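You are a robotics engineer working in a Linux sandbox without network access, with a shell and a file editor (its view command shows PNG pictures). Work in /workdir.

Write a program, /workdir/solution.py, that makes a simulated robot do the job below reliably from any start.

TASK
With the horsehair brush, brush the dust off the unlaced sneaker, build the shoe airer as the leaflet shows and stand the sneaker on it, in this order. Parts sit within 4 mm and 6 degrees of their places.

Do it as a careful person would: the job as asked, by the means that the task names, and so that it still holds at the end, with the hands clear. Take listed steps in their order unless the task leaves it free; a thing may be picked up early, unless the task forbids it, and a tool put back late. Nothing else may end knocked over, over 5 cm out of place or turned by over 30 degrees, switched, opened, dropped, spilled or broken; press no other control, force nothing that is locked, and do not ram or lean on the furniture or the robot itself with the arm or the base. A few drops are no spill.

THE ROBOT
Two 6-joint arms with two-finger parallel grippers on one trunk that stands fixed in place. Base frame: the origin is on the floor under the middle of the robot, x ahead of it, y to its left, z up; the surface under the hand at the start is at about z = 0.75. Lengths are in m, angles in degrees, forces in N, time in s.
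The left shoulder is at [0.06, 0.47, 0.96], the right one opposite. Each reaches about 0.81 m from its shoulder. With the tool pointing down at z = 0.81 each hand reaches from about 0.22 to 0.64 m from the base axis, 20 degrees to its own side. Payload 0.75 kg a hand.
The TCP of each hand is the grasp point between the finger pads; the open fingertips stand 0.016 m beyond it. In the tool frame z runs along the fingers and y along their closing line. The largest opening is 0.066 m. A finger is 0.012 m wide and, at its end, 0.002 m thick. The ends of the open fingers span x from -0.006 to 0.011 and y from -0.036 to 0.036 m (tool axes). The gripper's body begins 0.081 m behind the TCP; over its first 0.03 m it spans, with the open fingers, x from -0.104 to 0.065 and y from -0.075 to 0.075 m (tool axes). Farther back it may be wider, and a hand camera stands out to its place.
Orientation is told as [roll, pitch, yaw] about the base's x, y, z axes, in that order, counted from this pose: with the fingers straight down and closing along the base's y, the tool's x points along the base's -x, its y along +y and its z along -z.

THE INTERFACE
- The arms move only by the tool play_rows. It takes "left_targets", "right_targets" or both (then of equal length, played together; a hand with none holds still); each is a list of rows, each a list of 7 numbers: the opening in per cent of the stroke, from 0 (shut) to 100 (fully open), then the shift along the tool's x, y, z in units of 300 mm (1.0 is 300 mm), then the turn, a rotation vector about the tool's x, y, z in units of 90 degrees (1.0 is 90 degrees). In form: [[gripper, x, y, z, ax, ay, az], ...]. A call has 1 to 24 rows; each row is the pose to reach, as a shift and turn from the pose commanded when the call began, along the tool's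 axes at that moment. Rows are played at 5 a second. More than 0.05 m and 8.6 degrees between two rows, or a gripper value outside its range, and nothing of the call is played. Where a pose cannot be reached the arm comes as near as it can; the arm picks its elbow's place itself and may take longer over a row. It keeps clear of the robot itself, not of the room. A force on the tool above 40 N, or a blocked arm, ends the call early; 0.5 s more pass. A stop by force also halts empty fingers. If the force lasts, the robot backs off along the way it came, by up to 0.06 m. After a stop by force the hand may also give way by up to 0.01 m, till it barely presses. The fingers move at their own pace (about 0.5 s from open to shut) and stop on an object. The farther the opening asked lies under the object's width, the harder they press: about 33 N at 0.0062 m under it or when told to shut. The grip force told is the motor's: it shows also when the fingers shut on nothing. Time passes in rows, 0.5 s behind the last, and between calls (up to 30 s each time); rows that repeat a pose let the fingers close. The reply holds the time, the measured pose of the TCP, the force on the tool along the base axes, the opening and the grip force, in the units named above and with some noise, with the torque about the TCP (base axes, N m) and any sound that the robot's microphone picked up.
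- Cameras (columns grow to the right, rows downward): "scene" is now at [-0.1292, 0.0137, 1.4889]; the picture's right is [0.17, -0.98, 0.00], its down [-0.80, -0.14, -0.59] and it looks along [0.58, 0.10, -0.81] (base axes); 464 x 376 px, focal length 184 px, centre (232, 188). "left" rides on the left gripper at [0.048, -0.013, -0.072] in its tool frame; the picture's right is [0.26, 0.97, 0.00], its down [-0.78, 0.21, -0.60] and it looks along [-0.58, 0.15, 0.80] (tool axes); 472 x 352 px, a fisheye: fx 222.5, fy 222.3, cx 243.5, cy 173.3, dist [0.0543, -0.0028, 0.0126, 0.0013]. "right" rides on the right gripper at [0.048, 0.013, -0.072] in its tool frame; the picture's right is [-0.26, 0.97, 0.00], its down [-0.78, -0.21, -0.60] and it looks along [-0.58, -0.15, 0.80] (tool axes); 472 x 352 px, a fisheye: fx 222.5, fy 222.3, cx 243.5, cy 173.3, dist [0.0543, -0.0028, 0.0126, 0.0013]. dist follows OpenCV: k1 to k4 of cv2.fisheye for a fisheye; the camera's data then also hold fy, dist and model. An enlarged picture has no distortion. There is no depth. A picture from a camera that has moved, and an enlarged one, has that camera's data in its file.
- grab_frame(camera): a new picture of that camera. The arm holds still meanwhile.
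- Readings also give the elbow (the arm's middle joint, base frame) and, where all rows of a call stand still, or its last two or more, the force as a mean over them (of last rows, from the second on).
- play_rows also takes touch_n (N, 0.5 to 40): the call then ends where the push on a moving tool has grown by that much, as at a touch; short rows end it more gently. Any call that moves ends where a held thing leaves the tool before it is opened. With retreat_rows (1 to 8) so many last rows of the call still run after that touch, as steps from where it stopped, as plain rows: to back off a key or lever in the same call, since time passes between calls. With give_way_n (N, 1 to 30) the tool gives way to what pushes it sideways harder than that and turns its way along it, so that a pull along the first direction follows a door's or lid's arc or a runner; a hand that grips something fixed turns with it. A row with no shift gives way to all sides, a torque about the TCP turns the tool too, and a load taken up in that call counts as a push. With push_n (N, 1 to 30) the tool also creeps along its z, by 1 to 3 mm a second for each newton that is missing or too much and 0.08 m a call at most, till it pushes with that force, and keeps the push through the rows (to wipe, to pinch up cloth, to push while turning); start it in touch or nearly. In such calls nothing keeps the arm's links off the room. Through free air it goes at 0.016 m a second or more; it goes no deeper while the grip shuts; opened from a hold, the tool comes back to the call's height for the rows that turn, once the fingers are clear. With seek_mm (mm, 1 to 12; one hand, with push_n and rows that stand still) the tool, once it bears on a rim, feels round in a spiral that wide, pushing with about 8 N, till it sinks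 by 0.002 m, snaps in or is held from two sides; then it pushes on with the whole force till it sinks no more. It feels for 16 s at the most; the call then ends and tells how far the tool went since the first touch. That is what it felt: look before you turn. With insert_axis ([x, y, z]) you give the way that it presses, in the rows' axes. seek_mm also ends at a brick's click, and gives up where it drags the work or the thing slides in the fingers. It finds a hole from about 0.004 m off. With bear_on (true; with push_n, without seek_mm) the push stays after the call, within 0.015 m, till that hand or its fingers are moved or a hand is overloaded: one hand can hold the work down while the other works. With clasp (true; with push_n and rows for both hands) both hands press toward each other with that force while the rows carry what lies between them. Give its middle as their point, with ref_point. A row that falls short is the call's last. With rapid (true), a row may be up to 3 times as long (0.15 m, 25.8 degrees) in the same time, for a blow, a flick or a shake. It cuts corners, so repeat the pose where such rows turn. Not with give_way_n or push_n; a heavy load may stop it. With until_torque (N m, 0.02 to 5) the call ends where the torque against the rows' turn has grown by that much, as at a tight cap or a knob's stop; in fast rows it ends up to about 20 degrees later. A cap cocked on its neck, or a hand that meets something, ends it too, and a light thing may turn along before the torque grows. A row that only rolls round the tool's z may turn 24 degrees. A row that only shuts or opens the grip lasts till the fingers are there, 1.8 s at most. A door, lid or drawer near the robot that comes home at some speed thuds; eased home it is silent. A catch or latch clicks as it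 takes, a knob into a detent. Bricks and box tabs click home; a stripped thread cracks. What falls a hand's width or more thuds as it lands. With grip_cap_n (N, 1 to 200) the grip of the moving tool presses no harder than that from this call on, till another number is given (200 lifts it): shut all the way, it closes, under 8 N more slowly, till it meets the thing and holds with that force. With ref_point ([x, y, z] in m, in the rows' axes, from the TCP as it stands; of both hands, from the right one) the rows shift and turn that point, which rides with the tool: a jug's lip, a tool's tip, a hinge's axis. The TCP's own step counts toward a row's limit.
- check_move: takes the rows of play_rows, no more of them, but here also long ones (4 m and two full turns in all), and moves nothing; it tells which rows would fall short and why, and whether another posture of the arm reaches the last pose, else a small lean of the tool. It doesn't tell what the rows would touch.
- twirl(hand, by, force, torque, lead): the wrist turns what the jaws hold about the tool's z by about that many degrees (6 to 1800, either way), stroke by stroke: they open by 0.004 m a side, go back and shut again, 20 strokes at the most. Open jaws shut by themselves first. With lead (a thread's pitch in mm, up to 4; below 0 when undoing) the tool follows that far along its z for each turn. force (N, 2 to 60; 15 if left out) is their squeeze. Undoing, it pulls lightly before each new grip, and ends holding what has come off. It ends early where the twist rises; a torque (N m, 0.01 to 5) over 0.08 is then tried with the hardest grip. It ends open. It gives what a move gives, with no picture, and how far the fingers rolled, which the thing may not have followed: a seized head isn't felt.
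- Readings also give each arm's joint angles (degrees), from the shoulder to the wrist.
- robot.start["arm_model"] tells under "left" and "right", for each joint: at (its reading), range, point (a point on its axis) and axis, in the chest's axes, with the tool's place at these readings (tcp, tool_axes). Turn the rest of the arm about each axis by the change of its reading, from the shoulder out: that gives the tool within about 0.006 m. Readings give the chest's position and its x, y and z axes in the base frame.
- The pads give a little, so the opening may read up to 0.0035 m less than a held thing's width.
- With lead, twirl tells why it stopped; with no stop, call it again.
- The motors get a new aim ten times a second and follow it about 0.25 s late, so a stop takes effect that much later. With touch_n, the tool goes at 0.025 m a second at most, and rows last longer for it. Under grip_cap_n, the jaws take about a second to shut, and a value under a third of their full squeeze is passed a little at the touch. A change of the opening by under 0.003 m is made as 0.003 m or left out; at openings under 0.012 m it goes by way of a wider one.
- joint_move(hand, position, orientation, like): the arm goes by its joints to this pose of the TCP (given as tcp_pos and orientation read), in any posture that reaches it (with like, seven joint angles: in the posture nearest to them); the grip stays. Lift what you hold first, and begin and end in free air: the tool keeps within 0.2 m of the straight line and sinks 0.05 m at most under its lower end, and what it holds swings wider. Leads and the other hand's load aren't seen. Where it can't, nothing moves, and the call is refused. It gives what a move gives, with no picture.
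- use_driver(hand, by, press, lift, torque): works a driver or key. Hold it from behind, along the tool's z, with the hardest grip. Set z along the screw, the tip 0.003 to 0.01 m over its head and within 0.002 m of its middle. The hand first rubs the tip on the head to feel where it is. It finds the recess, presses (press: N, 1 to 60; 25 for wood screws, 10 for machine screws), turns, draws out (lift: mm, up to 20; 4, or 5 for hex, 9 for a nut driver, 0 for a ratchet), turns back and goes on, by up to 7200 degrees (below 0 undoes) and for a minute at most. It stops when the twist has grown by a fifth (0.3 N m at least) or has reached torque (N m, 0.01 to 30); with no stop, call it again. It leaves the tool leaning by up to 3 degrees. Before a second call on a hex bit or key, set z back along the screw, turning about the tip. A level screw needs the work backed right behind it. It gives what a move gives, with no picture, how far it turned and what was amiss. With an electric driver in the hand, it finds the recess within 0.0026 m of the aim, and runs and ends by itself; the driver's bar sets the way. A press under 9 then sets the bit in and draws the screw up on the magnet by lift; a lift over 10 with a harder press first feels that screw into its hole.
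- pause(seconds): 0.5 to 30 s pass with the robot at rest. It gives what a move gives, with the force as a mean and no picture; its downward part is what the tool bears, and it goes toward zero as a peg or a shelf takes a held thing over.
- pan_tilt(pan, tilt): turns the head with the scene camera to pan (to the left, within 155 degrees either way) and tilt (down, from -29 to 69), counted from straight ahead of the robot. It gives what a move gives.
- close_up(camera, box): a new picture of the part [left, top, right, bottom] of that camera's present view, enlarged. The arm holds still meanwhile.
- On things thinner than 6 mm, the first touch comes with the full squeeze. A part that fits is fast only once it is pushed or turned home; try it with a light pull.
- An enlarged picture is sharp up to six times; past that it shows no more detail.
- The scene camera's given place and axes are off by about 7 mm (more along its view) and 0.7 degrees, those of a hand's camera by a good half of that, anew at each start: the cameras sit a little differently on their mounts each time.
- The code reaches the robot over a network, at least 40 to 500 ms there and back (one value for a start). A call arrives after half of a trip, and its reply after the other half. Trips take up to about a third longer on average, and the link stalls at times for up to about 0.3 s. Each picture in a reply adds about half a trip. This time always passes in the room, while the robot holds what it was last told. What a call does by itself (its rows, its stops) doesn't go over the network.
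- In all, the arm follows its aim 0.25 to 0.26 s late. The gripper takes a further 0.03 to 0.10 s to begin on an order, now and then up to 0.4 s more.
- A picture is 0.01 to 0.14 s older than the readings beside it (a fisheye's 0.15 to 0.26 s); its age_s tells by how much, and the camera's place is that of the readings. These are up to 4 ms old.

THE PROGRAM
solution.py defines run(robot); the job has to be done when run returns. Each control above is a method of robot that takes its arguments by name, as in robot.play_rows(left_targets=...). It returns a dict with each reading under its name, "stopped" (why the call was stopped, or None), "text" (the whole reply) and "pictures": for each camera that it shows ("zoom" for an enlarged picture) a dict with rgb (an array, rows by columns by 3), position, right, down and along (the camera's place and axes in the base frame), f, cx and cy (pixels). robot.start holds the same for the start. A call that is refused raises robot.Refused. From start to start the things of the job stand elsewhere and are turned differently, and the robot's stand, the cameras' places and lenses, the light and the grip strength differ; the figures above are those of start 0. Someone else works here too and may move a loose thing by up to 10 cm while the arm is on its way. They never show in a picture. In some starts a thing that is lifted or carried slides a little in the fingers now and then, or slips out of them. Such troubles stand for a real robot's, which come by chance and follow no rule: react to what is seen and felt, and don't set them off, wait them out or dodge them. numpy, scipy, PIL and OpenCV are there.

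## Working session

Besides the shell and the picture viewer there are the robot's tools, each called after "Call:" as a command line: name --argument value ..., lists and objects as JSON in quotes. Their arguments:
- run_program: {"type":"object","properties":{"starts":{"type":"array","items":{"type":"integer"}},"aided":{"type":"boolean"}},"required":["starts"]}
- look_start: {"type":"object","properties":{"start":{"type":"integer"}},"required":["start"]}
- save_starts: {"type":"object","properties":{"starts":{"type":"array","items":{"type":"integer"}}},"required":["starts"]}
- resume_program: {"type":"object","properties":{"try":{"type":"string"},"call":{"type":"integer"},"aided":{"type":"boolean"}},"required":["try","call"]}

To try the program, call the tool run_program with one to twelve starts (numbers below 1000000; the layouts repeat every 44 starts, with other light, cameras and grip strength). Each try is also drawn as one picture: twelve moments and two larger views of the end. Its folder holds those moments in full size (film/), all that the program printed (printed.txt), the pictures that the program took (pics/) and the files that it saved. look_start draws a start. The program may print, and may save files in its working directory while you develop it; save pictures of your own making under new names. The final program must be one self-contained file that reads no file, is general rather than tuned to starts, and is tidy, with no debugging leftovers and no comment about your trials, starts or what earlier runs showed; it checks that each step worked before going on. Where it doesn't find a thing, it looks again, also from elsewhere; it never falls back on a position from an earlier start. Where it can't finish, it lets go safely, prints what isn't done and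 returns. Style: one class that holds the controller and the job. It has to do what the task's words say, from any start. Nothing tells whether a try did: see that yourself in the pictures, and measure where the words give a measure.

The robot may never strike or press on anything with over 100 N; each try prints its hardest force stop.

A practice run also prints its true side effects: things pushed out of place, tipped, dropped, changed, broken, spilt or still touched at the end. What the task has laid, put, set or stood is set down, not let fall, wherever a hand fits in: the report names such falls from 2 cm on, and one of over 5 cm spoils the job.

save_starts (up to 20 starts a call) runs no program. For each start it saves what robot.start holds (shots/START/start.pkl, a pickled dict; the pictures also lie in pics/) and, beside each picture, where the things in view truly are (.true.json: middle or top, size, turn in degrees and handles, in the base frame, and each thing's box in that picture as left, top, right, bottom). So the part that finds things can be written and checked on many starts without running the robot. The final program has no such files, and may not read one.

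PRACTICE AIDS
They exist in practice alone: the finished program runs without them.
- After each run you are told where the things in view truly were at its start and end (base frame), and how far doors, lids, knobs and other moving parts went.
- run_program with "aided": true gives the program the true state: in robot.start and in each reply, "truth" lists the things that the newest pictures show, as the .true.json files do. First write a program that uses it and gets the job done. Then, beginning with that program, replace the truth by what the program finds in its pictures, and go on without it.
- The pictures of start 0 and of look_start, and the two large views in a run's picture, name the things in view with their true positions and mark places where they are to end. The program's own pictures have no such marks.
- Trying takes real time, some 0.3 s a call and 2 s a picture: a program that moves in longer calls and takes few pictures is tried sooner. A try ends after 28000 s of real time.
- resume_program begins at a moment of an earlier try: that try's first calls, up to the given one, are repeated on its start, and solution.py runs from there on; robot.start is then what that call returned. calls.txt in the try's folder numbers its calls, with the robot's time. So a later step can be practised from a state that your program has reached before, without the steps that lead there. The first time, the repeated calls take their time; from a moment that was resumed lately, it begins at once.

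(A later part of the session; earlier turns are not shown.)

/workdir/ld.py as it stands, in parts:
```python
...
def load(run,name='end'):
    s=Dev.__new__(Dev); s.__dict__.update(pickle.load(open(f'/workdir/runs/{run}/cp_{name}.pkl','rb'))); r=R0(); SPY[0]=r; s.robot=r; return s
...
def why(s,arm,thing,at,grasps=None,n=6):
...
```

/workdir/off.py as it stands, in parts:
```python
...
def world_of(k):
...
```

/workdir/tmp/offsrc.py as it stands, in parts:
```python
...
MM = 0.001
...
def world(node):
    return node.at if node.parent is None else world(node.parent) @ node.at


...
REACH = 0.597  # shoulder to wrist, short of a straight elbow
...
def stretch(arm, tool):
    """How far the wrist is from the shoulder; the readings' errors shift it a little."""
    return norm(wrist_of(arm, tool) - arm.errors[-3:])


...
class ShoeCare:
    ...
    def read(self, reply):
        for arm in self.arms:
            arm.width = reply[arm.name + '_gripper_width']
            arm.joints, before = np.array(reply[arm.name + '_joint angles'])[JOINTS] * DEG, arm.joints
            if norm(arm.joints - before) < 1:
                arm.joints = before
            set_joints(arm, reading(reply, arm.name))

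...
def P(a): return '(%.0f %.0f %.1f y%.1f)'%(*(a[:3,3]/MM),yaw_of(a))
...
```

```bash
cd /workdir && cat src/i_handle.py src/j_brush.py src/k_job.py src/z_run.py
```

```text
    # ------------------------------------------------------------ places

    def slot(self, k):
        return [make_place(shift((2 * k - 1) * SLOT_X, 0, SLOT_FLOOR), self.foot, SLIDE_IN)]

    def notch(self, k):
        """Where a bar lies in a pair of notches, either way round."""
        ends = [apply(inverse(world(self.foot)) @ world(side), np.r_[0, NOTCHES[k]] * MM)
                for side in self.sides]
        yaw = math.atan2(*(ends[1] - ends[0])[1::-1]) / DEG
        middle = shift(0, (ends[0][1] + ends[1][1]) / 2, SLOT_FLOOR + NOTCHES[k][1] * MM)
        return [make_place(middle @ spin(z=yaw + flip), self.foot, DROP_IN) for flip in (0, 180)]

    def perch(self):
        """Where the sneaker stands: toe up the slope of the slats, heel at the heel stop."""
        return [make_place(shift(0, -33.6 * MM, 72.9 * MM) @ spin(y=-7.85, z=-90), self.foot)]

    def brush_places(self):
        """Where the brush was, and near enough to that for a hand that hardly reaches."""
        home = world(self.brush.home)
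        return self.vacant(self.brush, [
            make_place(shift(x, y) @ home, None, [step @ lean for step in LAY_DOWN],
                       cost + math.hypot(x, y) / 0.01)
            for x, y in ((0, 0), (-0.012, 0), (-0.025, 0), (-0.015, -0.02), (-0.015, 0.02))
            for cost, lean in self.brush.leans[:5]])

    def shelves(self, thing):
        """Where a thing may wait for another hand or another grasp."""
        if thing is self.sneaker:
            return self.vacant(thing, [
                make_place(shift(x, y, -BOARD_THICKNESS) @ spin(z=yaw), self.board, cost=5 * (x - y + 0.05))
                for x in (0.19, 0.22) for y in (0.14, 0.18, 0.22) for yaw in (-105, -90, -75, 75, 90, 105)])
        if thing is self.brush:
            return [make_place(shift(0, y, SLOT_FLOOR) @ spin(z=yaw), self.foot)
                    for y in (-0.06, 0, 0.06) for yaw in (-110, -90, -70, 70, 90, 110)]
        if thing in self.sides:
            return []
        flat = [make_place(shift(-0.02, -0.175) @ spin(z=yaw), self.board) for yaw in (0, 180)]
        return self.vacant(thing, flat + [place for k in range(1, 6) for place in self.notch(k)],
                           [self.board] + self.sides)

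    def vacant(self, thing, places, supports=()):
        """The places at which a thing is clear of all others, and of the brush's own place."""
        others = [other for other in self.known if other is not thing and other not in supports]
        if self.brush.home and thing is not self.brush:
            others.append(frame(None, self.brush.home, self.brush.shape))
        return [place for place in places if all(
            distance(frame(None, place, part.shape), other, 9 * MM) > 8 * MM
            for part in thing.parts[:2] for other in others)]

    # ------------------------------------------------------------ planning

    def strain(self, arm, thing, at, grasp):
        """The cost of having a hand at a thing that stands at some pose; infinite if it can't."""
        tool = at @ grasp
        joints = joints_for(arm, tool)
        if joints is None or joints_for(arm, shift(z=0.045) @ tool) is None:
            return math.inf
        before = arm.held, thing.parent, thing.at
        arm.held, thing.parent, thing.at = None, None, at
        room = self.clearance(arm, joints, thing.gape, [self.table, self.board] + thing.parts, 15 * MM)
        arm.held, thing.parent, thing.at = before
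        if room < 2 * MM:
            return math.inf
        return 30 * MM / room - 2 + max(0, stretch(arm, tool) - 0.57) / 0.015 + abs(joints[5]) / 2

    def holds(self, thing, start, arms, grasps):
        """The ways to get hold of a thing at a pose, or where it is if none is given. Each comes
        with the least that it can cost, the cheapest first."""
        for arm in arms:
            if start is None and arm.held is thing:
                return [(0, arm, Record(at=inverse(arm.hold.at @ thing.at), cost=0), None)]
        free = [arm for arm in arms if arm.held is None or arm.held is thing]
        return sorted(((grasp.cost + 2 * self.shunned.count(grasp), arm, grasp, thing.leans)
                       for arm in free for grasp in grasps or thing.grasps), key=lambda way: way[0])

    def plan(self, thing, places, arms, grasps=None, start=None):
        """The cheapest way for one hand to take a thing to one of some places, or just to take it."""
        best = Record(cost=math.inf)
        holds, start = self.holds(thing, start, arms, grasps), world(thing) if start is None else start
        for least, arm, grasp, leans in holds:
            cost, lean = math.inf if leans else 0, None
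            for more, tilt in leans or ():
                if least + more < min(cost, best.cost - 0.5):
                    total = least + more + self.strain(arm, thing, start @ tilt, grasp.at)
                    cost, lean = (total, tilt) if total < cost else (cost, lean)
            for place in sorted(places, key=lambda place: place.cost) or [None]:
                total = cost
                if place and cost + place.cost < best.cost - 0.5:
                    goal = world(place) @ place.entry[-1]
                    total += place.cost + self.strain(arm, thing, goal, grasp.at)
                    total += norm(turn_of(goal @ inverse(start))) / 3
                elif place:
                    break
                if total < best.cost:
                    best = Record(cost=total, arm=arm, grasp=grasp, lean=lean, place=place)
        return best

    # ------------------------------------------------------------ handling

    def watch(self, arm, thing):
        """Measure a thing that a hand is about to take."""
        view = self.view_of(thing, 40 * MM) if thing is self.sneaker else self.hand_view(arm)
        if not self.measure([view], [thing], [(thing, spread([2, 2, 0.3], [0.2, 0.2, 1.5]))], arm):
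            raise RuntimeError('the %s is not where it was' % thing.name)

    def watch_load(self, arm, place=None):
        """Measure how a thing sits in the fingers, and where the hand and the airer are.
        Returns the last picture."""
        thing = arm.held
        self.check_load(arm)
        views = [] if thing is self.sneaker else [self.hand_view(arm)]
        if place or not views:
            views.append(self.view_of(thing, 30 * MM if place else 5 * MM))
        things, loose = [thing], [(arm.hold, thing.play)]
        if place and place.parent is self.foot:
            things.append(self.foot)
            loose.append((self.foot, spread([1, 1, 0], [0, 0, 0.4])))
        for scale, tries, least in ((1, 24, 0.75), (4, 96, 0.75), (1, 24, 0.55)):
            if self.measure(views, things, [(node, scale * doubt) for node, doubt in loose], arm, tries, least):
                return views[-1]
        raise RuntimeError('the %s has shifted in the fingers' % thing.name)

    def has_load(self, arm):
        return abs(arm.width - arm.held.width) < 5 * MM

    def check_load(self, arm):
        if not self.has_load(arm):
            raise RuntimeError('the %s is not in the fingers' % arm.held.name)

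    def tool_for(self, arm, at):
        """The tool's pose that brings a hand's load to a pose."""
        return at @ inverse(arm.hold.at @ arm.held.at)

    def pick(self, thing, way):
        arm, self.grasp = way.arm, way.grasp

        def above(height):
            return shift(z=height) @ world(thing) @ way.lean @ way.grasp.at

        arm.opening = thing.gape
        self.travel(arm, drawn_in(arm, above(thing.depth + 0.03)))
        self.watch(arm, thing)
        self.go(arm, above(thing.depth + 0.008), pace=10 * MM)
        self.watch(arm, thing)
        self.go(arm, above(thing.depth + 0.002), above(0), pace=6 * MM)
        if norm(gap(arm.tool.at, above(0))[:3]) > 3 * MM:
            self.go(arm, above(0))
        if norm(gap(arm.tool.at, above(0))[:3]) > 6 * MM:
            raise RuntimeError('the fingers met something beside the %s' % thing.name)
        self.grip(arm, 0, 2)
        arm.origin = make_place(thing.at, thing.parent, [step @ way.lean for step in DROP_IN])
        arm.held, thing.parent, thing.at, arm.hold.at = thing, arm.hold, inverse(way.grasp.at), np.eye(4)
        self.check_load(arm)
        thing.home = thing.home or arm.origin
        self.lift(arm, 0.03)

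    def put(self, arm, place):
        """Lower the load into a place, and let go once it is down."""
        thing = arm.held

        def way_in(aside=0):
            return [self.tool_for(arm, world(place) @ shift(aside, aside) @ step) for step in place.entry]

        self.travel(arm, drawn_in(arm, shift(z=0.025) @ way_in()[0]))
        for aside in np.array([0, 0, 1, -1, 0, 1.8, -1.8]) * MM:
            self.watch_load(arm, place)
            self.go(arm, way_in(aside)[0])
            self.watch_load(arm, place)
            self.go(arm, *way_in(aside)[1:], pace=3.5 * MM)
            self.watch_load(arm, place)
            if misplaced(thing, world(place) @ place.entry[-1])[2] < thing.slack + 3 * MM:
                return self.release(arm, place)
            self.lift(arm, 0.03)
        raise RuntimeError('the %s does not go into its place' % thing.name)

    def release(self, arm, place):
        thing, arm.held = arm.held, None
        thing.parent, thing.at = place.parent, place.at
        self.grip(arm, thing.gape)
        self.lift(arm, thing.depth + 0.02, 10 * MM)
        self.park(arm)
        self.refresh(thing)

    def carry(self, thing, way):
        if way.cost == math.inf:
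            raise RuntimeError('no hand can take the %s where it is to go' % thing.name)
        if way.arm.held is not thing:
            self.pick(thing, way)
        if way.place:
            self.put(way.arm, way.place)

    def shelve(self, thing, places, arms, grasps=None):
        """Set a thing down where one of the given hands can take it on as is asked."""
        shelves = self.shelves(thing)
        for shelf in shelves:
            shelf.cost += self.plan(thing, places, arms, grasps, world(shelf)).cost
        self.carry(thing, self.plan(thing, shelves, self.arms) if shelves else Record(cost=math.inf))

    def bring(self, thing, places, arms, grasps=None):
        """Take a thing to one of some places, or with none given just take it; by way of a shelf
        if one grasp can't do that."""
        if all(arm.held is not thing for arm in self.arms):
            self.refresh(thing)
        way = self.plan(thing, places, arms, grasps)
        if way.cost == math.inf:
            self.shelve(thing, places, arms, grasps)
            way = self.plan(thing, places, arms, grasps)
        self.carry(thing, way)
        return way

    # ------------------------------------------------------------ brushing

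    def brush_corners(self, at, brush, patch, depth):
        """The right tool's poses along a patch's zigzag, with the sneaker at some pose."""
        return [self.tool_for(self.arms[1], at @ shift(*point) @ brush)
                for point in patch.points - depth * patch.normals]

    def stations(self, patch):
        """Where to hold the sneaker, low over the foot, and how to hold the brush to a patch:
        the ways that the left hand reaches, each with a cost."""
        left, middle = self.arms[0], world(self.foot)[:3, 3]
        facing = spin(z=-math.atan2(*patch.axes[1::-1, 2]) / DEG)
        for tilt, heading, x, y, z in itertools.product((0, 15), range(135, 271, 15), (-0.04, 0.03),
                                                        (-0.04, 0.03), (0.045, 0.1)):
            at = spin(y=-tilt, z=heading) @ facing
            at = shift(*middle + (x, y, z - apply(at, self.sneaker.corners)[:, 2].min())) @ at
            joints = joints_for(left, self.tool_for(left, at))
            if joints is not None:
                cost = tilt / 30 + abs(heading - 200) / 60 + 15 * z + effort(left, joints)
                for more, brush in brush_poses(patch):
                    yield cost + more, at, joints, brush

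    def station(self, patch):
        """The best of them in which both hands have room."""
        (left, right), best = self.arms, (math.inf, None, None)
        for cost, at, joints, brush in sorted(self.stations(patch), key=lambda way: way[0]):
            if cost + 1 > best[0]:
                break
            corners = self.brush_corners(at, brush, patch, 0)
            ends = [corners[k] for k in {*patch.points.argmin(0), *patch.points.argmax(0)}]
            ends.append(shift(*STAND_OFF * at[:3, :3] @ patch.axes[:, 2]) @ corners[0])
            postures = list(itertools.takewhile(lambda q: q is not None, (joints_for(right, end) for end in ends)))
            if len(postures) < len(ends) or np.ptp(postures, axis=0).max() > 0.8:
                continue
            cost += max(effort(right, posture) for posture in postures)
            if cost < best[0] and self.clearance(left, joints, left.width) > 15 * MM:
                set_body(left, joints, left.width)
                if all(self.clearance(right, posture, right.width, self.sneaker.parts) > 12 * MM
                       for posture in postures):
                    best = (cost, at, brush)
                set_body(left, left.joints, left.width)
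        if best[0] == math.inf:
            raise RuntimeError('the brush does not reach a part of the sneaker')
        return best[1:]

    def rub(self, patch, brush, depth):
        """Run the bristles over a patch and, a little deeper, back; then take the brush away."""
        right, at = self.arms[1], world(self.sneaker)
        there, back = (self.brush_corners(at, brush, patch, depth + more) for more in (0, 2 * MM))
        clear = shift(*(STAND_OFF + depth) * at[:3, :3] @ patch.axes[:, 2]) @ there[0]
        self.travel(right, clear)
        self.check_load(right)
        self.go(right, *there, *back[::-1], clear, pace=25 * MM)
        self.rest_brush()

    def rest_brush(self):
        right = self.arms[1]
        self.travel(right, drawn_in(right, world(self.board) @ shift(-0.02, -0.31, 0.17) @ DOWN))
        self.check_load(right)

    def hue(self, patch):
        """How blue a patch looks. The dust is beige, so this grows as it comes off."""
        view = self.watch_load(self.arms[0])
        pixels = project(view, apply(world(self.sneaker), patch.spots))[0]
        colours = sample(cv2.GaussianBlur(view.rgb, (0, 0), 1.5), pixels[None])[0] + 1
        return np.log(colours[:, 2] / colours[:, 0]).mean()

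    def clean(self, patch):
        """Brush a patch, each time more firmly, till its hue has changed and changes no more."""
        left, right = self.arms
        self.watch_load(right)
        at, brush = self.station(patch)
        self.travel(left, self.tool_for(left, at))
        self.settle(left)
        hue = self.hue(patch)
        for depth in (8, 10, 12, 14):
            self.rub(patch, brush, depth * MM)
            change = self.hue(patch) - hue
            hue, patch.gain = hue + change, patch.gain + change
            if patch.gain > 0.008 and change < 0.004:
                break
        self.dusty.remove(patch)

    # ------------------------------------------------------------ the job

    def prepare(self):
        """Get the hands out of the way, find the things and calibrate cameras and arms."""
        for arm in self.arms[::-1]:
            self.calibrate_camera(arm)
            self.lift(arm, max(PARKED[arm.name][2, 3] - arm.tool.at[2, 3], 0), 25 * MM)
            self.park(arm)
        self.survey()
        for group, centre, extent in ((self.slats, (0.01, -0.26, 0), (0.1, 0.13)),
                                      ([self.heel_stop], (0.01, -0.32, 0), (0.1, 0.1)),
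                                      ([self.brush], (0.2, -0.1, 0), (0.1, 0.12)),
                                      ([self.sneaker], (0.25, 0.15, 0), (0.12, 0.16))):
            self.find(group, apply(world(self.board), centre), extent)
        for arm in self.arms:
            self.calibrate_arm(arm)

    def brush_sneaker(self):
        """The left hand holds the sneaker by one wall while the right one brushes the other side."""
        left, right = self.arms
        while self.dusty:
            if not right.held:
                self.bring(self.brush, [], [right], BRUSHING_GRASPS)
                self.rest_brush()
            sides = {patch.side for patch in self.dusty}
            grasps = [grasp for side in sides for grasp in PINCHES[-side]]
            if left.held:
                self.shelve(self.sneaker, [], [left], grasps)
            grasp = self.bring(self.sneaker, [], [left], grasps).grasp
            self.watch_load(left)
            for patch in [patch for patch in self.dusty if grasp in PINCHES[-patch.side]]:
                self.clean(patch)
        if left.held:
            self.shelve(self.sneaker, self.perch(), [left])
        if np.median([patch.gain for patch in self.patches]) < 0.008:
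            raise RuntimeError('the sneaker looks as dusty as before')

    def return_brush(self):
        if self.arms[1].held or norm(gap(world(self.brush), world(self.brush.home))[:3]) > 0.04:
            places = self.brush_places()
            if not places:
                raise RuntimeError('the place of the brush is taken')
            self.bring(self.brush, places, self.arms)
        offset = gap(world(self.brush), world(self.brush.home))
        if norm(offset[:3]) > 0.04 or norm(offset[3:]) > 25 * DEG:
            raise RuntimeError('the brush is not back in its place')

    def install(self, group, places):
        """Bring the nearest of some like things to a place, till one sits there."""
        for share in (0.7, 0.7, 0.7, 0.85, 1):
            if any(thing in self.known and sits(thing, places, share) for thing in group):
                return
            if share < 1:
                goal = world(places[0])[:3, 3]
                self.bring(min(group, key=lambda thing: norm(world(thing)[:3, 3] - goal)), places, self.arms)
        raise RuntimeError('the %s does not sit in its place' % group[0].name)

    def build_airer(self):
        """As the leaflet shows: the sides, the heel stop at their low end, and the five slats."""
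        self.refresh(self.foot)
        for k in (1, 0):
            self.install([self.sides[k]], self.slot(k))
        self.install([self.heel_stop], self.notch(0))
        loose = list(self.slats)
        for k in range(1, 6):
            self.install(loose, self.notch(k))
            loose = [slat for slat in loose if not sits(slat, self.notch(k))]

    def stand_sneaker(self):
        self.install([self.sneaker], self.perch())

    def let_go(self, arm):
        """Set down what a hand holds, if need be without seeing it, and park the hand."""
        if arm.held and not self.has_load(arm):
            attach(arm.held, None)
            self.known.remove(arm.held)
            arm.held = None
        if arm.held:
            thing = arm.held
            way = self.plan(thing, [arm.origin] + self.shelves(thing), [arm])
            place = way.place if way.cost < math.inf else arm.origin
            with contextlib.suppress(RuntimeError):
                self.put(arm, place)
            if arm.held:
                steps = [drawn_in(arm, self.tool_for(arm, world(place) @ step)) for step in place.entry]
                self.travel(arm, drawn_in(arm, shift(z=0.025) @ steps[0]))
                self.go(arm, *steps, pace=4 * MM)
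                self.release(arm, place)
        self.park(arm)

    def recover(self):
        """After a mishap: empty and park both hands, and look at everything anew."""
        self.shunned.append(self.grasp)
        for arm in self.arms:
            self.let_go(arm)
        for thing in [thing for thing in self.known if thing is not self.board]:
            with contextlib.suppress(RuntimeError):
                self.refresh(thing)

    def insist(self, step):
        """Do a step, which goes on from wherever it has got to. Returns the trouble, if it lasts."""
        for attempt in range(8):
            try:
                if attempt:
                    self.recover()
                return step()
            except (RuntimeError, self.robot.Refused) as error:
                trouble = str(error)
        return trouble

    def work(self):
        steps = {'finding the things': self.prepare, 'brushing the sneaker': self.brush_sneaker,
                 'putting the brush back': self.return_brush, 'building the airer': self.build_airer,
                 'standing the sneaker on the airer': self.stand_sneaker}
        for k, step in enumerate(steps.values()):
            trouble = self.insist(step)
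            if trouble:
                for arm in self.arms:
                    with contextlib.suppress(RuntimeError, self.robot.Refused):
                        self.let_go(arm)
                print('Stopped, as %s. Not done: %s.' % (trouble, ', '.join(list(steps)[k:])))
                return
        print('The sneaker is brushed and stands on the airer.')


def run(robot):
    ShoeCare(robot).work()
```

```bash
cd /workdir && for f in wrap.py mock.py mocks.sh off.py ld.py dev.py mk.sh py last replay.py; do echo "=== $f"; cat $f; done
```

```text
=== wrap.py


# ======== dev wrapper
import pickle, traceback, time as _time
np.set_printoptions(precision=2,suppress=True,linewidth=200)
def mmdeg(g): return np.r_[g[:3]/MM,g[3:]/DEG].round(1)
def P(a): return '(%.0f %.0f %.1f y%.1f)'%(*(a[:3,3]/MM),yaw_of(a))
class Spy:
    def __init__(s,robot): s._r=robot; s.start=robot.start; s.Refused=robot.Refused; s.log=[('start',{},robot.start)]; s.n=0
    def __getattr__(s,name):
        def f(**kw):
            r=getattr(s._r,name)(**kw); s.log.append((name,kw,r)); s.n+=1
            if r.get('stopped'): log('STOP',r['stopped'][:150])
            return r
        return f
LOG=[]; SPY=[None]
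def log(*a): LOG.append('#%d '%SPY[0].n+' '.join(str(x) for x in a))
def truth(r):
    T={}
    for x in r.get('truth') or []: T.setdefault(x['name'],[]).append(x)
    return T
def draw(view,things,wanted=None,s=2,gamma=.7):
    im=(255*(view.rgb[:,:,::-1]/255.)**gamma).astype(np.uint8); im=cv2.resize(im,None,fx=s,fy=s,interpolation=cv2.INTER_CUBIC)
    e=visible_edges(view,things,wanted or things)
    if len(e.points):
      for p,c in zip(project(view,e.points)[0],e.contrast):
        x,y=np.round((p+.5)*s-.5).astype(int); im[y:y+2,x:x+2]=(0,0,255) if norm(c)>.2 else (255,255,0)
    return im
_fit=fit; LAST=[None]
def fit(views,things,wanted,free,tries=1):
    r=_fit(views,things,wanted,free,tries); LAST[0]=(r,wanted); return r
class Dev(ShoeCare):
    def measure(self,views,thing,loose,arm=None,**kw):
        t0=_time.process_time(); before=[n.at.copy() for n,_ in loose]; tb=arm.tool.at.copy() if arm else None
        share=super().measure(views,thing,loose,arm,**kw); n=self.robot.n; r,wanted=LAST[0]; own=[p in thing.parts for p in wanted]
        log('measure',thing.name,'OK' if share else 'BAD','%d/%d all %d/%d'%(r.met[own].sum(),r.count[own].sum(),r.met.sum(),r.count.sum()),P(world(thing)),'tool' if arm else '',mmdeg(gap(tb,arm.tool.at)) if arm else '',*['%s%s'%(getattr(x,'name',''),mmdeg(gap(b,x.at))) for b,(x,_) in zip(before,loose)][:2],'%.1fs'%(_time.process_time()-t0))
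        ims=[draw(v,self.in_sight(),wanted) for v in views]; h=max(i.shape[0] for i in ims)
        cv2.imwrite('m%04d_%d.jpg'%(n,getattr(self,'_k',0)),np.hstack([np.pad(i,((0,h-i.shape[0]),(0,0),(0,0))) for i in ims]),[1,85]); self._k=getattr(self,'_k',0)+1
        return share
def checkpoint(s,name):
    pickle.dump({k:v for k,v in s.__dict__.items() if k!='robot'},open('cp_%s.pkl'%name,'wb')); log('CHECKPOINT',name)
def start(s):
    L,R=s.arms
    for a in s.arms: s.calibrate_camera(a)
    s.go(R,drawn_in(R,shift(z=1.13-R.tool.at[2,3])@R.tool.at)); s.park(R); s.park(L); s.survey(); s.find_all(); s.calibrate_arm(L); s.calibrate_arm(R)
    log([(k.name,P(world(k))) for k in s.known])
def shot(name,*views):
    ims=[(255*(v.rgb[:,:,::-1]/255.)**.8).astype(np.uint8) for v in views]; h=max(i.shape[0] for i in ims)
    cv2.imwrite('s_%s.png'%name,np.hstack([np.pad(i,((0,h-i.shape[0]),(0,0),(0,0))) for i in ims]))
def look(s,arm,aim,d,dist,half=.12,off=(-12,0)):
    d=unit(np.array(d,float)); best=None
    for roll in range(0,360,20):
        x=unit(np.cross(d,(0,0,1.))); C=pose(aim-d*dist,np.array([x,np.cross(d,x),d]).T)@spin(z=roll)@spin(*off)
        t=C@inverse(arm.camera.at); q=joints_for(arm,t)
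        if q is None or t[2,2]>-.1: continue
        if (best is None or -t[2,2]>best[0]) and s.clearance(arm,q,arm.width)>.022: best=(-t[2,2],t)
    if not best: log('no look'); return []
    s.travel(arm,best[1]); v=s.hand_view(arm); h=np.array([472,352])*half; c=np.clip(project(v,aim)[0],h,np.array([472,352])-h)
    return [v,make_view(s.robot.close_up(camera=arm.name,box=np.r_[c-h,c+h].tolist())['pictures']['zoom'],arm.camera)]
def tru(s,name):
    for n,kw,r in s.robot.log[::-1]:
        t=truth(r).get(name)
        if t: return [{k:x[k] for k in ('centre','yaw','tilt','foot_top_z') if k in x} for x in t]
def rel(a,b): return mmdeg(gap(np.eye(4),inverse(a)@b))
def run(robot):
    spy=SPY[0]=Spy(robot)
    if 'RESUME' in globals(): s=Dev.__new__(Dev); s.__dict__.update(pickle.load(open(RESUME,'rb'))); s.robot=spy
    else: s=Dev(spy)
    try: experiment(s,truth(robot.start))
    except Exception: print(traceback.format_exc()); log(traceback.format_exc())
    finally:
        checkpoint(s,'end'); pickle.dump(spy.log,open('log.pkl','wb')); open('dev.txt','w').write('\n'.join(LOG)+'\n')
=== mock.py
# kinematic mock of the whole job: ./py mock.py layouts...
from off import *
import random
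class Mock(ShoeCare):
    t=0; pics=0
    def drive(s,arm,path):
        s.t+=len(path)*.2+.8*(1+len(path)//24); arm.joints=path[-1]; set_body(arm,arm.joints,arm.width)
    def grip(s,arm,o,rows=3): s.t+=1.4; arm.opening=o; arm.width=o if o else s._w
    def settle(s,arm): s.t+=1
    def hand_view(s,arm): s.pics+=1; s.t+=.4
    def view_of(s,*a): s.pics+=1; s.t+=.4; return 1
    def measure(s,*a,**k): s.t+=.4; return True
    def hue(s,p): s.watch_load(s.arms[0]); p.n=getattr(p,'n',0)+1; return .02*(p.n>1)
    def pick(s,thing,way):
        s._w=thing.width; way.arm.width=thing.gape; g=way.grasp.at
        s.out.append('%s:%s%.0f'%(thing.name[:5],way.arm.name[0].upper(),way.cost)+('/lean%.0f'%(turn_of(way.lean)[0]/DEG) if abs(way.lean[1,2])>.01 else '')); super().pick(thing,way)
    def put(s,arm,place):
        s.out.append('>%.0f,%.0f'%tuple((inverse(world(s.board))@world(place))[:2,3]/MM)); super().put(arm,place)
    def clean(s,p):
        super().clean(p); L=s.arms[0]
        if p.axes[2,2]>.35 and s.slip<14: s.slip+=4; L.hold.at=L.hold.at@L.held.at@shift(-.066,0,.075)@spin(y=4)@shift(.066,0,-.075)@inverse(L.held.at)
        if sum(q.side==p.side for q in s.dusty)==0: s.slip=0
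def trial(k,steps,seed=None):
    s=world_of(k); s.__class__=Mock; s.out=[]; s.slip=0; t0=time.process_time()
    if seed is not None:
        r=np.random.default_rng(seed)
        for a in s.arms: a.errors[:6]=r.normal(size=6)*ERRORS[:6]; a.errors[-3:]=r.normal(size=3)*5*MM; put_arm(s,a,PARKED[a.name])
    have=[t for t in s.slats+[s.heel_stop] if t in s.known]
    for t,y in zip(s.slats+[s.heel_stop],(-.17,-.213,-.256,-.299,-.342,-.385)):
        if t not in s.known:
            for y in (-.385,-.342,-.299,-.256,-.213,-.17):
                t.at=world(s.board)@shift(0,y)
                if all(distance(t,o,.02)>.01 for o in have): break
            s.known.append(t); have.append(t)
    for st in steps:
        t1=s.t
        try:
            if st=='quick_brush': s.dusty=[p for i,p in enumerate(s.patches) if i%8==2]; [setattr(p,'gain',1) for p in s.patches]; s.brush_sneaker()
            else: getattr(s,st)()
            s.out.append('[%.0fs]'%(s.t-t1))
        except RuntimeError as e:
            s.out.append('FAIL %s: %s'%(st,e)); s.out.append(' < '.join(f.name for f in traceback.extract_tb(e.__traceback__)[:0:-1])); pickle.dump({k:v for k,v in s.__dict__.items() if k!='robot'},open('/workdir/tmp/fail%d.pkl'%k,'wb')); break
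    print(k,' '.join(s.out),'cpu %.0f pics %d'%(time.process_time()-t0,s.pics),flush=True); return s
if __name__=='__main__':
    steps=[{'b':'brush_sneaker','q':'quick_brush','r':'return_brush','a':'build_airer','s':'stand_sneaker'}[c] for c in sys.argv[1]]
    for k in sys.argv[2:]: trial(int(k),steps,int(k))
=== mocks.sh
#!/bin/bash
# mocks.sh steps layouts... (two processes)
cd /workdir; st=$1; shift; a=(); b=(); i=0
for k in "$@"; do if ((i++%2)); then b+=($k); else a+=($k); fi; done
timeout 560 ./py mock.py $st ${a[@]} > tmp/m0.txt 2>&1 &
sleep 1; timeout 560 ./py mock.py $st ${b[@]} > tmp/m1.txt 2>&1; wait; cat tmp/m0.txt tmp/m1.txt | sort -n | cut -c1-${W:-520}
=== off.py
# offline ShoeCare with things at their true places: s=world_of(layout)
import glob,json,pickle,sys,time,warnings; warnings.simplefilter("ignore")
_src=''.join(open(f).read() for f in sorted(glob.glob('/workdir/src/[a-y]_*.py')))+open('/workdir/wrap.py').read()
open('/workdir/tmp/offsrc.py','w').write(_src); exec(compile(_src,'/workdir/tmp/offsrc.py','exec'))
class R0:
    n=0
def put_arm(s,arm,at):
    arm.joints=joints_for(arm,at); set_body(arm,arm.joints,arm.width)
def world_of(k):
    r=R0(); r.start=pickle.load(open(f'/workdir/shots/{k}/start.pkl','rb')); SPY[0]=r; s=ShoeCare(r); T={}
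    for f in sorted(glob.glob(f'/workdir/shots/{k}/pics/*.true.json'),key=lambda f:'scene' not in f):
        D={}
        for t in json.load(open(f))['things']: D.setdefault(t['name'],[]).append(t)
        for n,v in D.items():
            if len(v)>len(T.get(n,[])): T[n]=v
    s.board.at=shift(*T['airer foot'][0]['centre'][:2],BOARD_TOP); s.known=[s.board,s.foot]+s.sides
    for t,x,y in zip(s.known[1:],(0,-.05,.05),(0,.275,.275)): t.parent,t.at=s.board,shift(x,y)
    s.room.append(frame(None,s.board,KEEP_OUT))
    for ts,n,o in ((s.slats,'airer slat',90),([s.heel_stop],'heel stop',90),([s.brush],'horsehair brush',0),([s.sneaker],'unlaced sneaker',0)):
        for t,x in zip(ts,T.get(n,[])): t.at=shift(*x['centre'][:2],.756 if 'a' in n[:1] or n[:4]=='heel' else .75)@spin(z=x['yaw']+o); s.known.append(t)
    for a in s.arms: put_arm(s,a,PARKED[a.name])
    return s
def hold(arm,t,g): arm.held,t.parent,t.at,arm.hold.at=t,arm.hold,inverse(g),np.eye(4); arm.width=arm.opening=t.width
=== ld.py
from off import *
def load(run,name='end'):
    s=Dev.__new__(Dev); s.__dict__.update(pickle.load(open(f'/workdir/runs/{run}/cp_{name}.pkl','rb'))); r=R0(); SPY[0]=r; s.robot=r; return s
def who(s,arm,joints,width=None,spared=()):
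    set_body(arm,joints,width or arm.width); load=arm.held.parts if arm.held else []; mv=arm.body+[arm.pod]+load
    nm=lambda p: getattr(p,'name',None) or getattr(p.parent,'name',None) or [k for k,v in globals().items() if v is p.shape or (isinstance(v,list) and any(x is p.shape for x in v))] or str((p.shape.bounds/MM).round().tolist())
    r=sorted([(round(distance(p,o,.03)/MM,1),str(nm(p)),str(nm(o))) for o in s.in_sight() if o not in mv for p in mv if not (o in spared and p in arm.fingers+load)])[:3]
    set_body(arm,arm.joints,arm.width); return r
def failed(k):
    from mock import Mock
    s=Mock.__new__(Mock); s.__dict__.update(pickle.load(open(f'/workdir/tmp/fail{k}.pkl','rb'))); return s
def why(s,arm,thing,at,grasps=None,n=6):
    out=[]
    for g in sorted(grasps or thing.grasps,key=lambda g:g.cost):
        t=at@g.at; q=joints_for(arm,t); lab=mmdeg(gap(DOWN,g.at)).round().tolist()
        if q is None or joints_for(arm,shift(z=.045)@t) is None: out.append((-100-(stretch(arm,t)-REACH)/MM,lab,'reach %.0f'%(stretch(arm,t)/MM))); continue
        b=thing.parent,thing.at,arm.held; thing.parent,thing.at,arm.held=None,at,None; w=who(s,arm,q,thing.gape,[s.table,s.board]+thing.parts); thing.parent,thing.at,arm.held=b
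        out.append((float(w[0][0]),lab,w[0][1:]))
    for o in sorted(out,key=lambda o:-o[0])[:n]: print(arm.name,o)
=== dev.py
import glob,pickle,sys,time
for _f in sorted(glob.glob('/workdir/src/[a-f]_*.py')): exec(compile(open(_f).read(),_f,'exec'))
np.set_printoptions(precision=2,suppress=True,linewidth=220)
def log(run): return pickle.load(open(f'/workdir/runs/{run}/log.pkl','rb'))
def allpics(L): return [(i,k,p) for i,(n,kw,r) in enumerate(L) for k,p in r['pictures'].items()]
def truth(r):
    T={}
    for x in r.get('truth') or []: T.setdefault(x['name'],[]).append(x)
    return T
def mmdeg(g): return np.r_[g[:3]/MM,g[3:]/DEG]
def draw(view,things,wanted=None,s=2,gamma=.7,box=None):
    im=(255*(view.rgb[:,:,::-1]/255.)**gamma).astype(np.uint8); im=cv2.resize(im,None,fx=s,fy=s,interpolation=cv2.INTER_CUBIC)
    e=visible_edges(view,things,wanted or things); px=project(view,e.points)[0]
    for p,c in zip(px,e.contrast):
        x,y=np.round((p+.5)*s-.5).astype(int); im[y:y+2,x:x+2]=(0,0,255) if norm(c)>.2 else (255,255,0)
    return im if box is None else im[int(box[1]*s):int(box[3]*s),int(box[0]*s):int(box[2]*s)]
def tile(ims,cols,out='/workdir/tmp/a.png'):
    h=max(i.shape[0] for i in ims); w=max(i.shape[1] for i in ims); rows=(len(ims)+cols-1)//cols
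    M=np.zeros((rows*h,cols*w,3),np.uint8)
    for k,i in enumerate(ims):
        r,c=divmod(k,cols); M[r*h:r*h+i.shape[0],c*w:c*w+i.shape[1]]=i
    cv2.imwrite(out,M)
=== mk.sh
#!/bin/bash
# mk.sh [exp]  -> solution.py ; with an experiment file the dev wrapper is appended
cd /workdir
if [ -n "$1" ]; then cat src/[a-y]_*.py wrap.py $1 > solution.py; else cat src/[a-z]_*.py > solution.py; fi
python3 -m py_compile solution.py && wc -l solution.py
=== py
#!/bin/bash
cd /workdir; PYTHONPATH=$PYTHONPATH:/workdir python3 "$@"
=== last
#!/bin/bash
ls -d /workdir/runs/* | sort | tail -${1:-1}
=== replay.py
# replay.py run exp [snippet]: feed a run's logged replies to the present code
import sys,pickle,glob,os
run_,exp=sys.argv[1:3]
src=''.join(open(f).read() for f in sorted(glob.glob('/workdir/src/[a-y]_*.py')))+open('/workdir/wrap.py').read()+open('/workdir/'+exp).read()
open('/workdir/tmp/replayed.py','w').write(src); exec(compile(src,'/workdir/tmp/replayed.py','exec'))
LG=pickle.load(open(f'/workdir/runs/{run_}/log.pkl','rb'))
class End(Exception): pass
class Fake:
    Refused=KeyError
    def __init__(s): s.start=LG[0][2]; s.i=0
    def __getattr__(s,name):
        def f(**kw):
            s.i+=1
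            if s.i>=len(LG) or s.i>STOP or LG[s.i][0]!=name: raise End('log ends/diverges at %d: %s'%(s.i,name))
            return LG[s.i][2]
        return f
STOP=int(os.environ.get('STOP',1e9))
os.makedirs('/workdir/tmp/rp',exist_ok=True); os.chdir('/workdir/tmp/rp'); [os.remove(f) for f in glob.glob('*')]
if os.environ.get('PRE'): exec(os.environ['PRE'])
spy=SPY[0]=Spy(Fake()); s=Dev(spy)
try: experiment(s,truth(LG[0][2]))
except End as e: print(e)
except Exception: print(traceback.format_exc()[-900:])
print('\n'.join(LOG[-int(os.environ.get('N',30)):]))
if len(sys.argv)>3: exec(sys.argv[3])
```

```bash
cd /workdir && python3 - <<'E'
import re
s=open('ld.py').read()
s=s.replace("out.append((-100-(stretch(arm,t)-REACH)/MM,lab","out.append((-100-abs(stretch(arm,t)-.4)/MM,lab")
open('ld.py','w').write(s)
E
cat > tmp/t.py <<'E'
from ld import *
for k in (3,12,19):
    s=world_of(k); print(k,P(world(s.heel_stop)),P(world(s.board)))
    why(s,s.arms[1],s.heel_stop,world(s.heel_stop),n=8)
E
./py tmp/t.py; ls runs; ls runs/006_start0 runs/006_start0/pics | head -40
```

```text
3 (315 -400 756.0 y0.0) (315 -15 756.0 y0.0)
right (-14.0, [-20.0, 0.0, 38.0, -16.0, -0.0, 179.0], ("['KNUCKLES']", 'board'))
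right (-14.0, [-25.0, 0.0, 39.0, 0.0, -10.0, 0.0], ("['KNUCKLES']", 'board'))
right (-14.0, [-33.0, 0.0, 38.0, -16.0, -0.0, 179.0], ("['KNUCKLES']", 'board'))
right (-17.1, [-30.0, 0.0, 38.0, 0.0, 0.0, 180.0], ("['PALM']", 'board'))
right (-18.2, [-12.0, 0.0, 39.0, 0.0, -10.0, 0.0], ("['PALM']", 'board'))
right (-22.9, [-7.0, 0.0, 38.0, -16.0, -0.0, 179.0], ("['PALM']", 'board'))
right (-24.1, [-22.0, 0.0, 38.0, 0.0, 0.0, 0.0], ("['PALM']", 'board'))
right (-27.9, [-17.0, 0.0, 38.0, 0.0, 0.0, 180.0], ("['PALM']", 'board'))
12 (315 -200 756.0 y0.0) (315 185 756.0 y0.0)
right (-8.2, [-34.0, 0.0, 40.0, 0.0, -40.0, 0.0], ("['FINGERS']", 'board'))
right (-10.6, [-31.0, 0.0, 40.0, 0.0, -30.0, 0.0], ("['FINGERS']", 'board'))
right (-10.9, [-28.0, 0.0, 40.0, 0.0, -20.0, 0.0], ("['FINGERS']", 'board'))
right (-10.9, [-21.0, 0.0, 40.0, 0.0, -40.0, 0.0], ("['FINGERS']", 'board'))
right (-11.7, [-18.0, 0.0, 40.0, 0.0, -30.0, 0.0], ("['KNUCKLES']", 'board'))
right (-11.8, [-36.0, 0.0, 37.0, -31.0, -0.0, 177.0], ("['KNUCKLES']", 'board'))
right (-12.9, [-8.0, 0.0, 40.0, 0.0, -40.0, 0.0], ("['KNUCKLES']", 'board'))
right (-14.0, [-20.0, 0.0, 38.0, -16.0, -0.0, 179.0], ("['KNUCKLES']", 'board'))
19 (415 -350 756.0 y0.0) (415 35 756.0 y0.0)
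right (-7.6, [-41.0, 0.0, 34.0, -62.0, -0.0, 169.0], ("['FINGERS']", 'board'))
right (-8.2, [-34.0, 0.0, 40.0, 0.0, -40.0, 0.0], ("['FINGERS']", 'board'))
right (-9.4, [-39.0, 0.0, 36.0, -47.0, -0.0, 174.0], ("['FINGERS']", 'board'))
right (-10.6, [-31.0, 0.0, 40.0, 0.0, -30.0, 0.0], ("['FINGERS']", 'board'))
right (-10.9, [-28.0, 0.0, 40.0, 0.0, -20.0, 0.0], ("['FINGERS']", 'board'))
right (-10.9, [-21.0, 0.0, 40.0, 0.0, -40.0, 0.0], ("['FINGERS']", 'board'))
right (-10.9, [-28.0, 0.0, 34.0, -62.0, -0.0, 169.0], ("['FINGERS']", 'board'))
right (-11.8, [-36.0, 0.0, 37.0, -31.0, -0.0, 177.0], ("['KNUCKLES']", 'board'))
002_start1
003_start1
004_start11
004_start17
005_start2
006_start0
006_start12
006_start17
006_start4
006_start8
007_start11
008_start0
009_start0
010_start0
011_start3
012_start11
012_start12
013_start17
014_start4
015_start4
016_start12
017_start12
018_start12
019_start12
020_start3
021_start3
022_start3
023_start3
024_start3
runs/006_start0:
calls.txt
film
film.png
log.pkl
pics
printed.txt
solution.py

runs/006_start0/pics:
000_left.json
000_left.png
000_right.json
000_right.png
000_scene.json
000_scene.png
006_scene.json
006_scene.png
007_zoom.json
007_zoom.png
008_zoom.json
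008_zoom.png
009_zoom.json
009_zoom.png
010_zoom.json
010_zoom.png
011_zoom.json
011_zoom.png
012_zoom.json
012_zoom.png
```

View /workdir/shots/3/pics/000_scene.png

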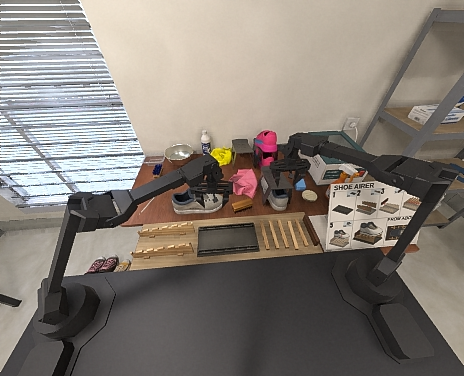

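```bash
cd /workdir && ls runs/024_start3/film | head -20; python3 - <<'E'
import json
for t in json.load(open('shots/3/pics/000_scene.true.json'))['things']:
    print({k:v for k,v in t.items()})
E
cat mont.py
```

```text
00_134s.png
01_160s.png
02_210s.png
03_251s.png
04_301s.png
05_360s.png
06_459s.png
07_539s.png
08_637s.png
09_752s.png
10_934s.png
11_1072s.png
{'name': 'horsehair brush', 'centre': [0.49, -0.107, 0.771], 'size': [0.108, 0.04, 0.043], 'yaw': -72.0, 'tilt': 0, 'foot_top_z': [0.75, 0.793], 'box': [232, 198, 253, 214]}
{'name': 'unlaced sneaker', 'centre': [0.524, 0.118, 0.814], 'size': [0.267, 0.107, 0.128], 'yaw': -86.0, 'tilt': 0, 'foot_top_z': [0.75, 0.878], 'box': [172, 187, 223, 215]}
{'name': 'notched airer side', 'centre': [0.265, 0.26, 0.794], 'size': [0.25, 0.008, 0.076], 'yaw': -90.0, 'tilt': 0, 'foot_top_z': [0.756, 0.832], 'box': [130, 243, 194, 258]}
{'name': 'notched airer side', 'centre': [0.365, 0.26, 0.794], 'size': [0.25, 0.008, 0.076], 'yaw': -90.0, 'tilt': 0, 'foot_top_z': [0.756, 0.832], 'box': [137, 222, 195, 237]}
{'name': 'heel stop', 'centre': [0.315, -0.4, 0.777], 'size': [0.015, 0.144, 0.042], 'yaw': -90.0, 'tilt': 0, 'foot_top_z': [0.756, 0.798], 'box': [302, 214, 320, 246]}
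{'name': 'airer slat', 'centre': [0.315, -0.357, 0.763], 'size': [0.015, 0.144, 0.015], 'yaw': -90.0, 'tilt': 0, 'foot_top_z': [0.756, 0.771], 'box': [294, 218, 308, 247]}
{'name': 'airer slat', 'centre': [0.304, -0.314, 0.763], 'size': [0.015, 0.144, 0.015], 'yaw': -94.0, 'tilt': 0, 'foot_top_z': [0.756, 0.771], 'box': [287, 221, 299, 250]}
{'name': 'airer slat', 'centre': [0.315, -0.271, 0.763], 'size': [0.015, 0.144, 0.015], 'yaw': -90.0, 'tilt': 0, 'foot_top_z': [0.756, 0.771], 'box': [277, 220, 289, 249]}
{'name': 'airer slat', 'centre': [0.315, -0.228, 0.763], 'size': [0.015, 0.144, 0.015], 'yaw': -90.0, 'tilt': 0, 'foot_top_z': [0.756, 0.771], 'box': [268, 220, 280, 250]}
{'name': 'airer slat', 'centre': [0.315, -0.185, 0.763], 'size': [0.015, 0.144, 0.015], 'yaw': -90.0, 'tilt': 0, 'foot_top_z': [0.756, 0.771], 'box': [260, 221, 270, 250]}
{'name': 'airer foot', 'centre': [0.315, -0.015, 0.765], 'size': [0.27, 0.15, 0.018], 'yaw': -90.0, 'tilt': 0, 'foot_top_z': [0.756, 0.774], 'box': [197, 222, 260, 257]}
{'name': 'airer parts board', 'centre': [0.315, -0.015, 0.759], 'size': [0.81, 0.235, 0.018], 'yaw': -90.0, 'tilt': 0, 'foot_top_z': [0.75, 0.768], 'box': [130, 212, 323, 270]}
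{'name': 'shoe stacker', 'centre': [0.591, -0.295, 0.824], 'size': [0.147, 0.235, 0.148], 'yaw': -92.0, 'tilt': 0, 'foot_top_z': [0.75, 0.898], 'box': [258, 165, 294, 206]}
{'name': 'laced sneaker', 'centre': [0.582, -0.293, 0.805], 'size': [0.267, 0.107, 0.11], 'yaw': 6.0, 'tilt': 0, 'foot_top_z': [0.75, 0.86], 'box': [261, 177, 289, 211]}
{'name': 'tin lid', 'centre': [0.53, -0.485, 0.767], 'size': [0.078, 0.077, 0.011], 'yaw': -80.0, 'tilt': 0, 'foot_top_z': [0.761, 0.772], 'box': [302, 190, 317, 202]}
{'name': 'polish tin', 'centre': [0.53, -0.485, 0.759], 'size': [0.072, 0.072, 0.019], 'yaw': -80.0, 'tilt': 0, 'foot_top_z': [0.75, 0.769]}
import sys, cv2, numpy as np
# usage: mont.py out cols scale files...
out=sys.argv[1]; cols=int(sys.argv[2]); sc=float(sys.argv[3]); fs=sys.argv[4:]
import os
if os.path.exists(out): os.remove(out)
ims=[cv2.imread(f) for f in fs]
ims=[cv2.resize(i,None,fx=sc,fy=sc,interpolation=cv2.INTER_CUBIC if sc>1 else cv2.INTER_AREA) for i in ims]
h=max(i.shape[0] for i in ims); w=max(i.shape[1] for i in ims)
rows=(len(ims)+cols-1)//cols
M=np.zeros((rows*h,cols*w,3),np.uint8)
for k,i in enumerate(ims):
    r,c=divmod(k,cols); M[r*h:r*h+i.shape[0],c*w:c*w+i.shape[1]]=i
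    cv2.putText(M,fs[k].split('/')[-1][:-4],(c*w+3,r*h+12),0,0.45,(0,255,255),1)
cv2.imwrite(out,M)
```

```bash
cd /workdir && python3 mont.py tmp/a.png 3 1 runs/006_start0/pics/0{07,08,09,10,11,12}_zoom.png
```

```text
(no output)
```

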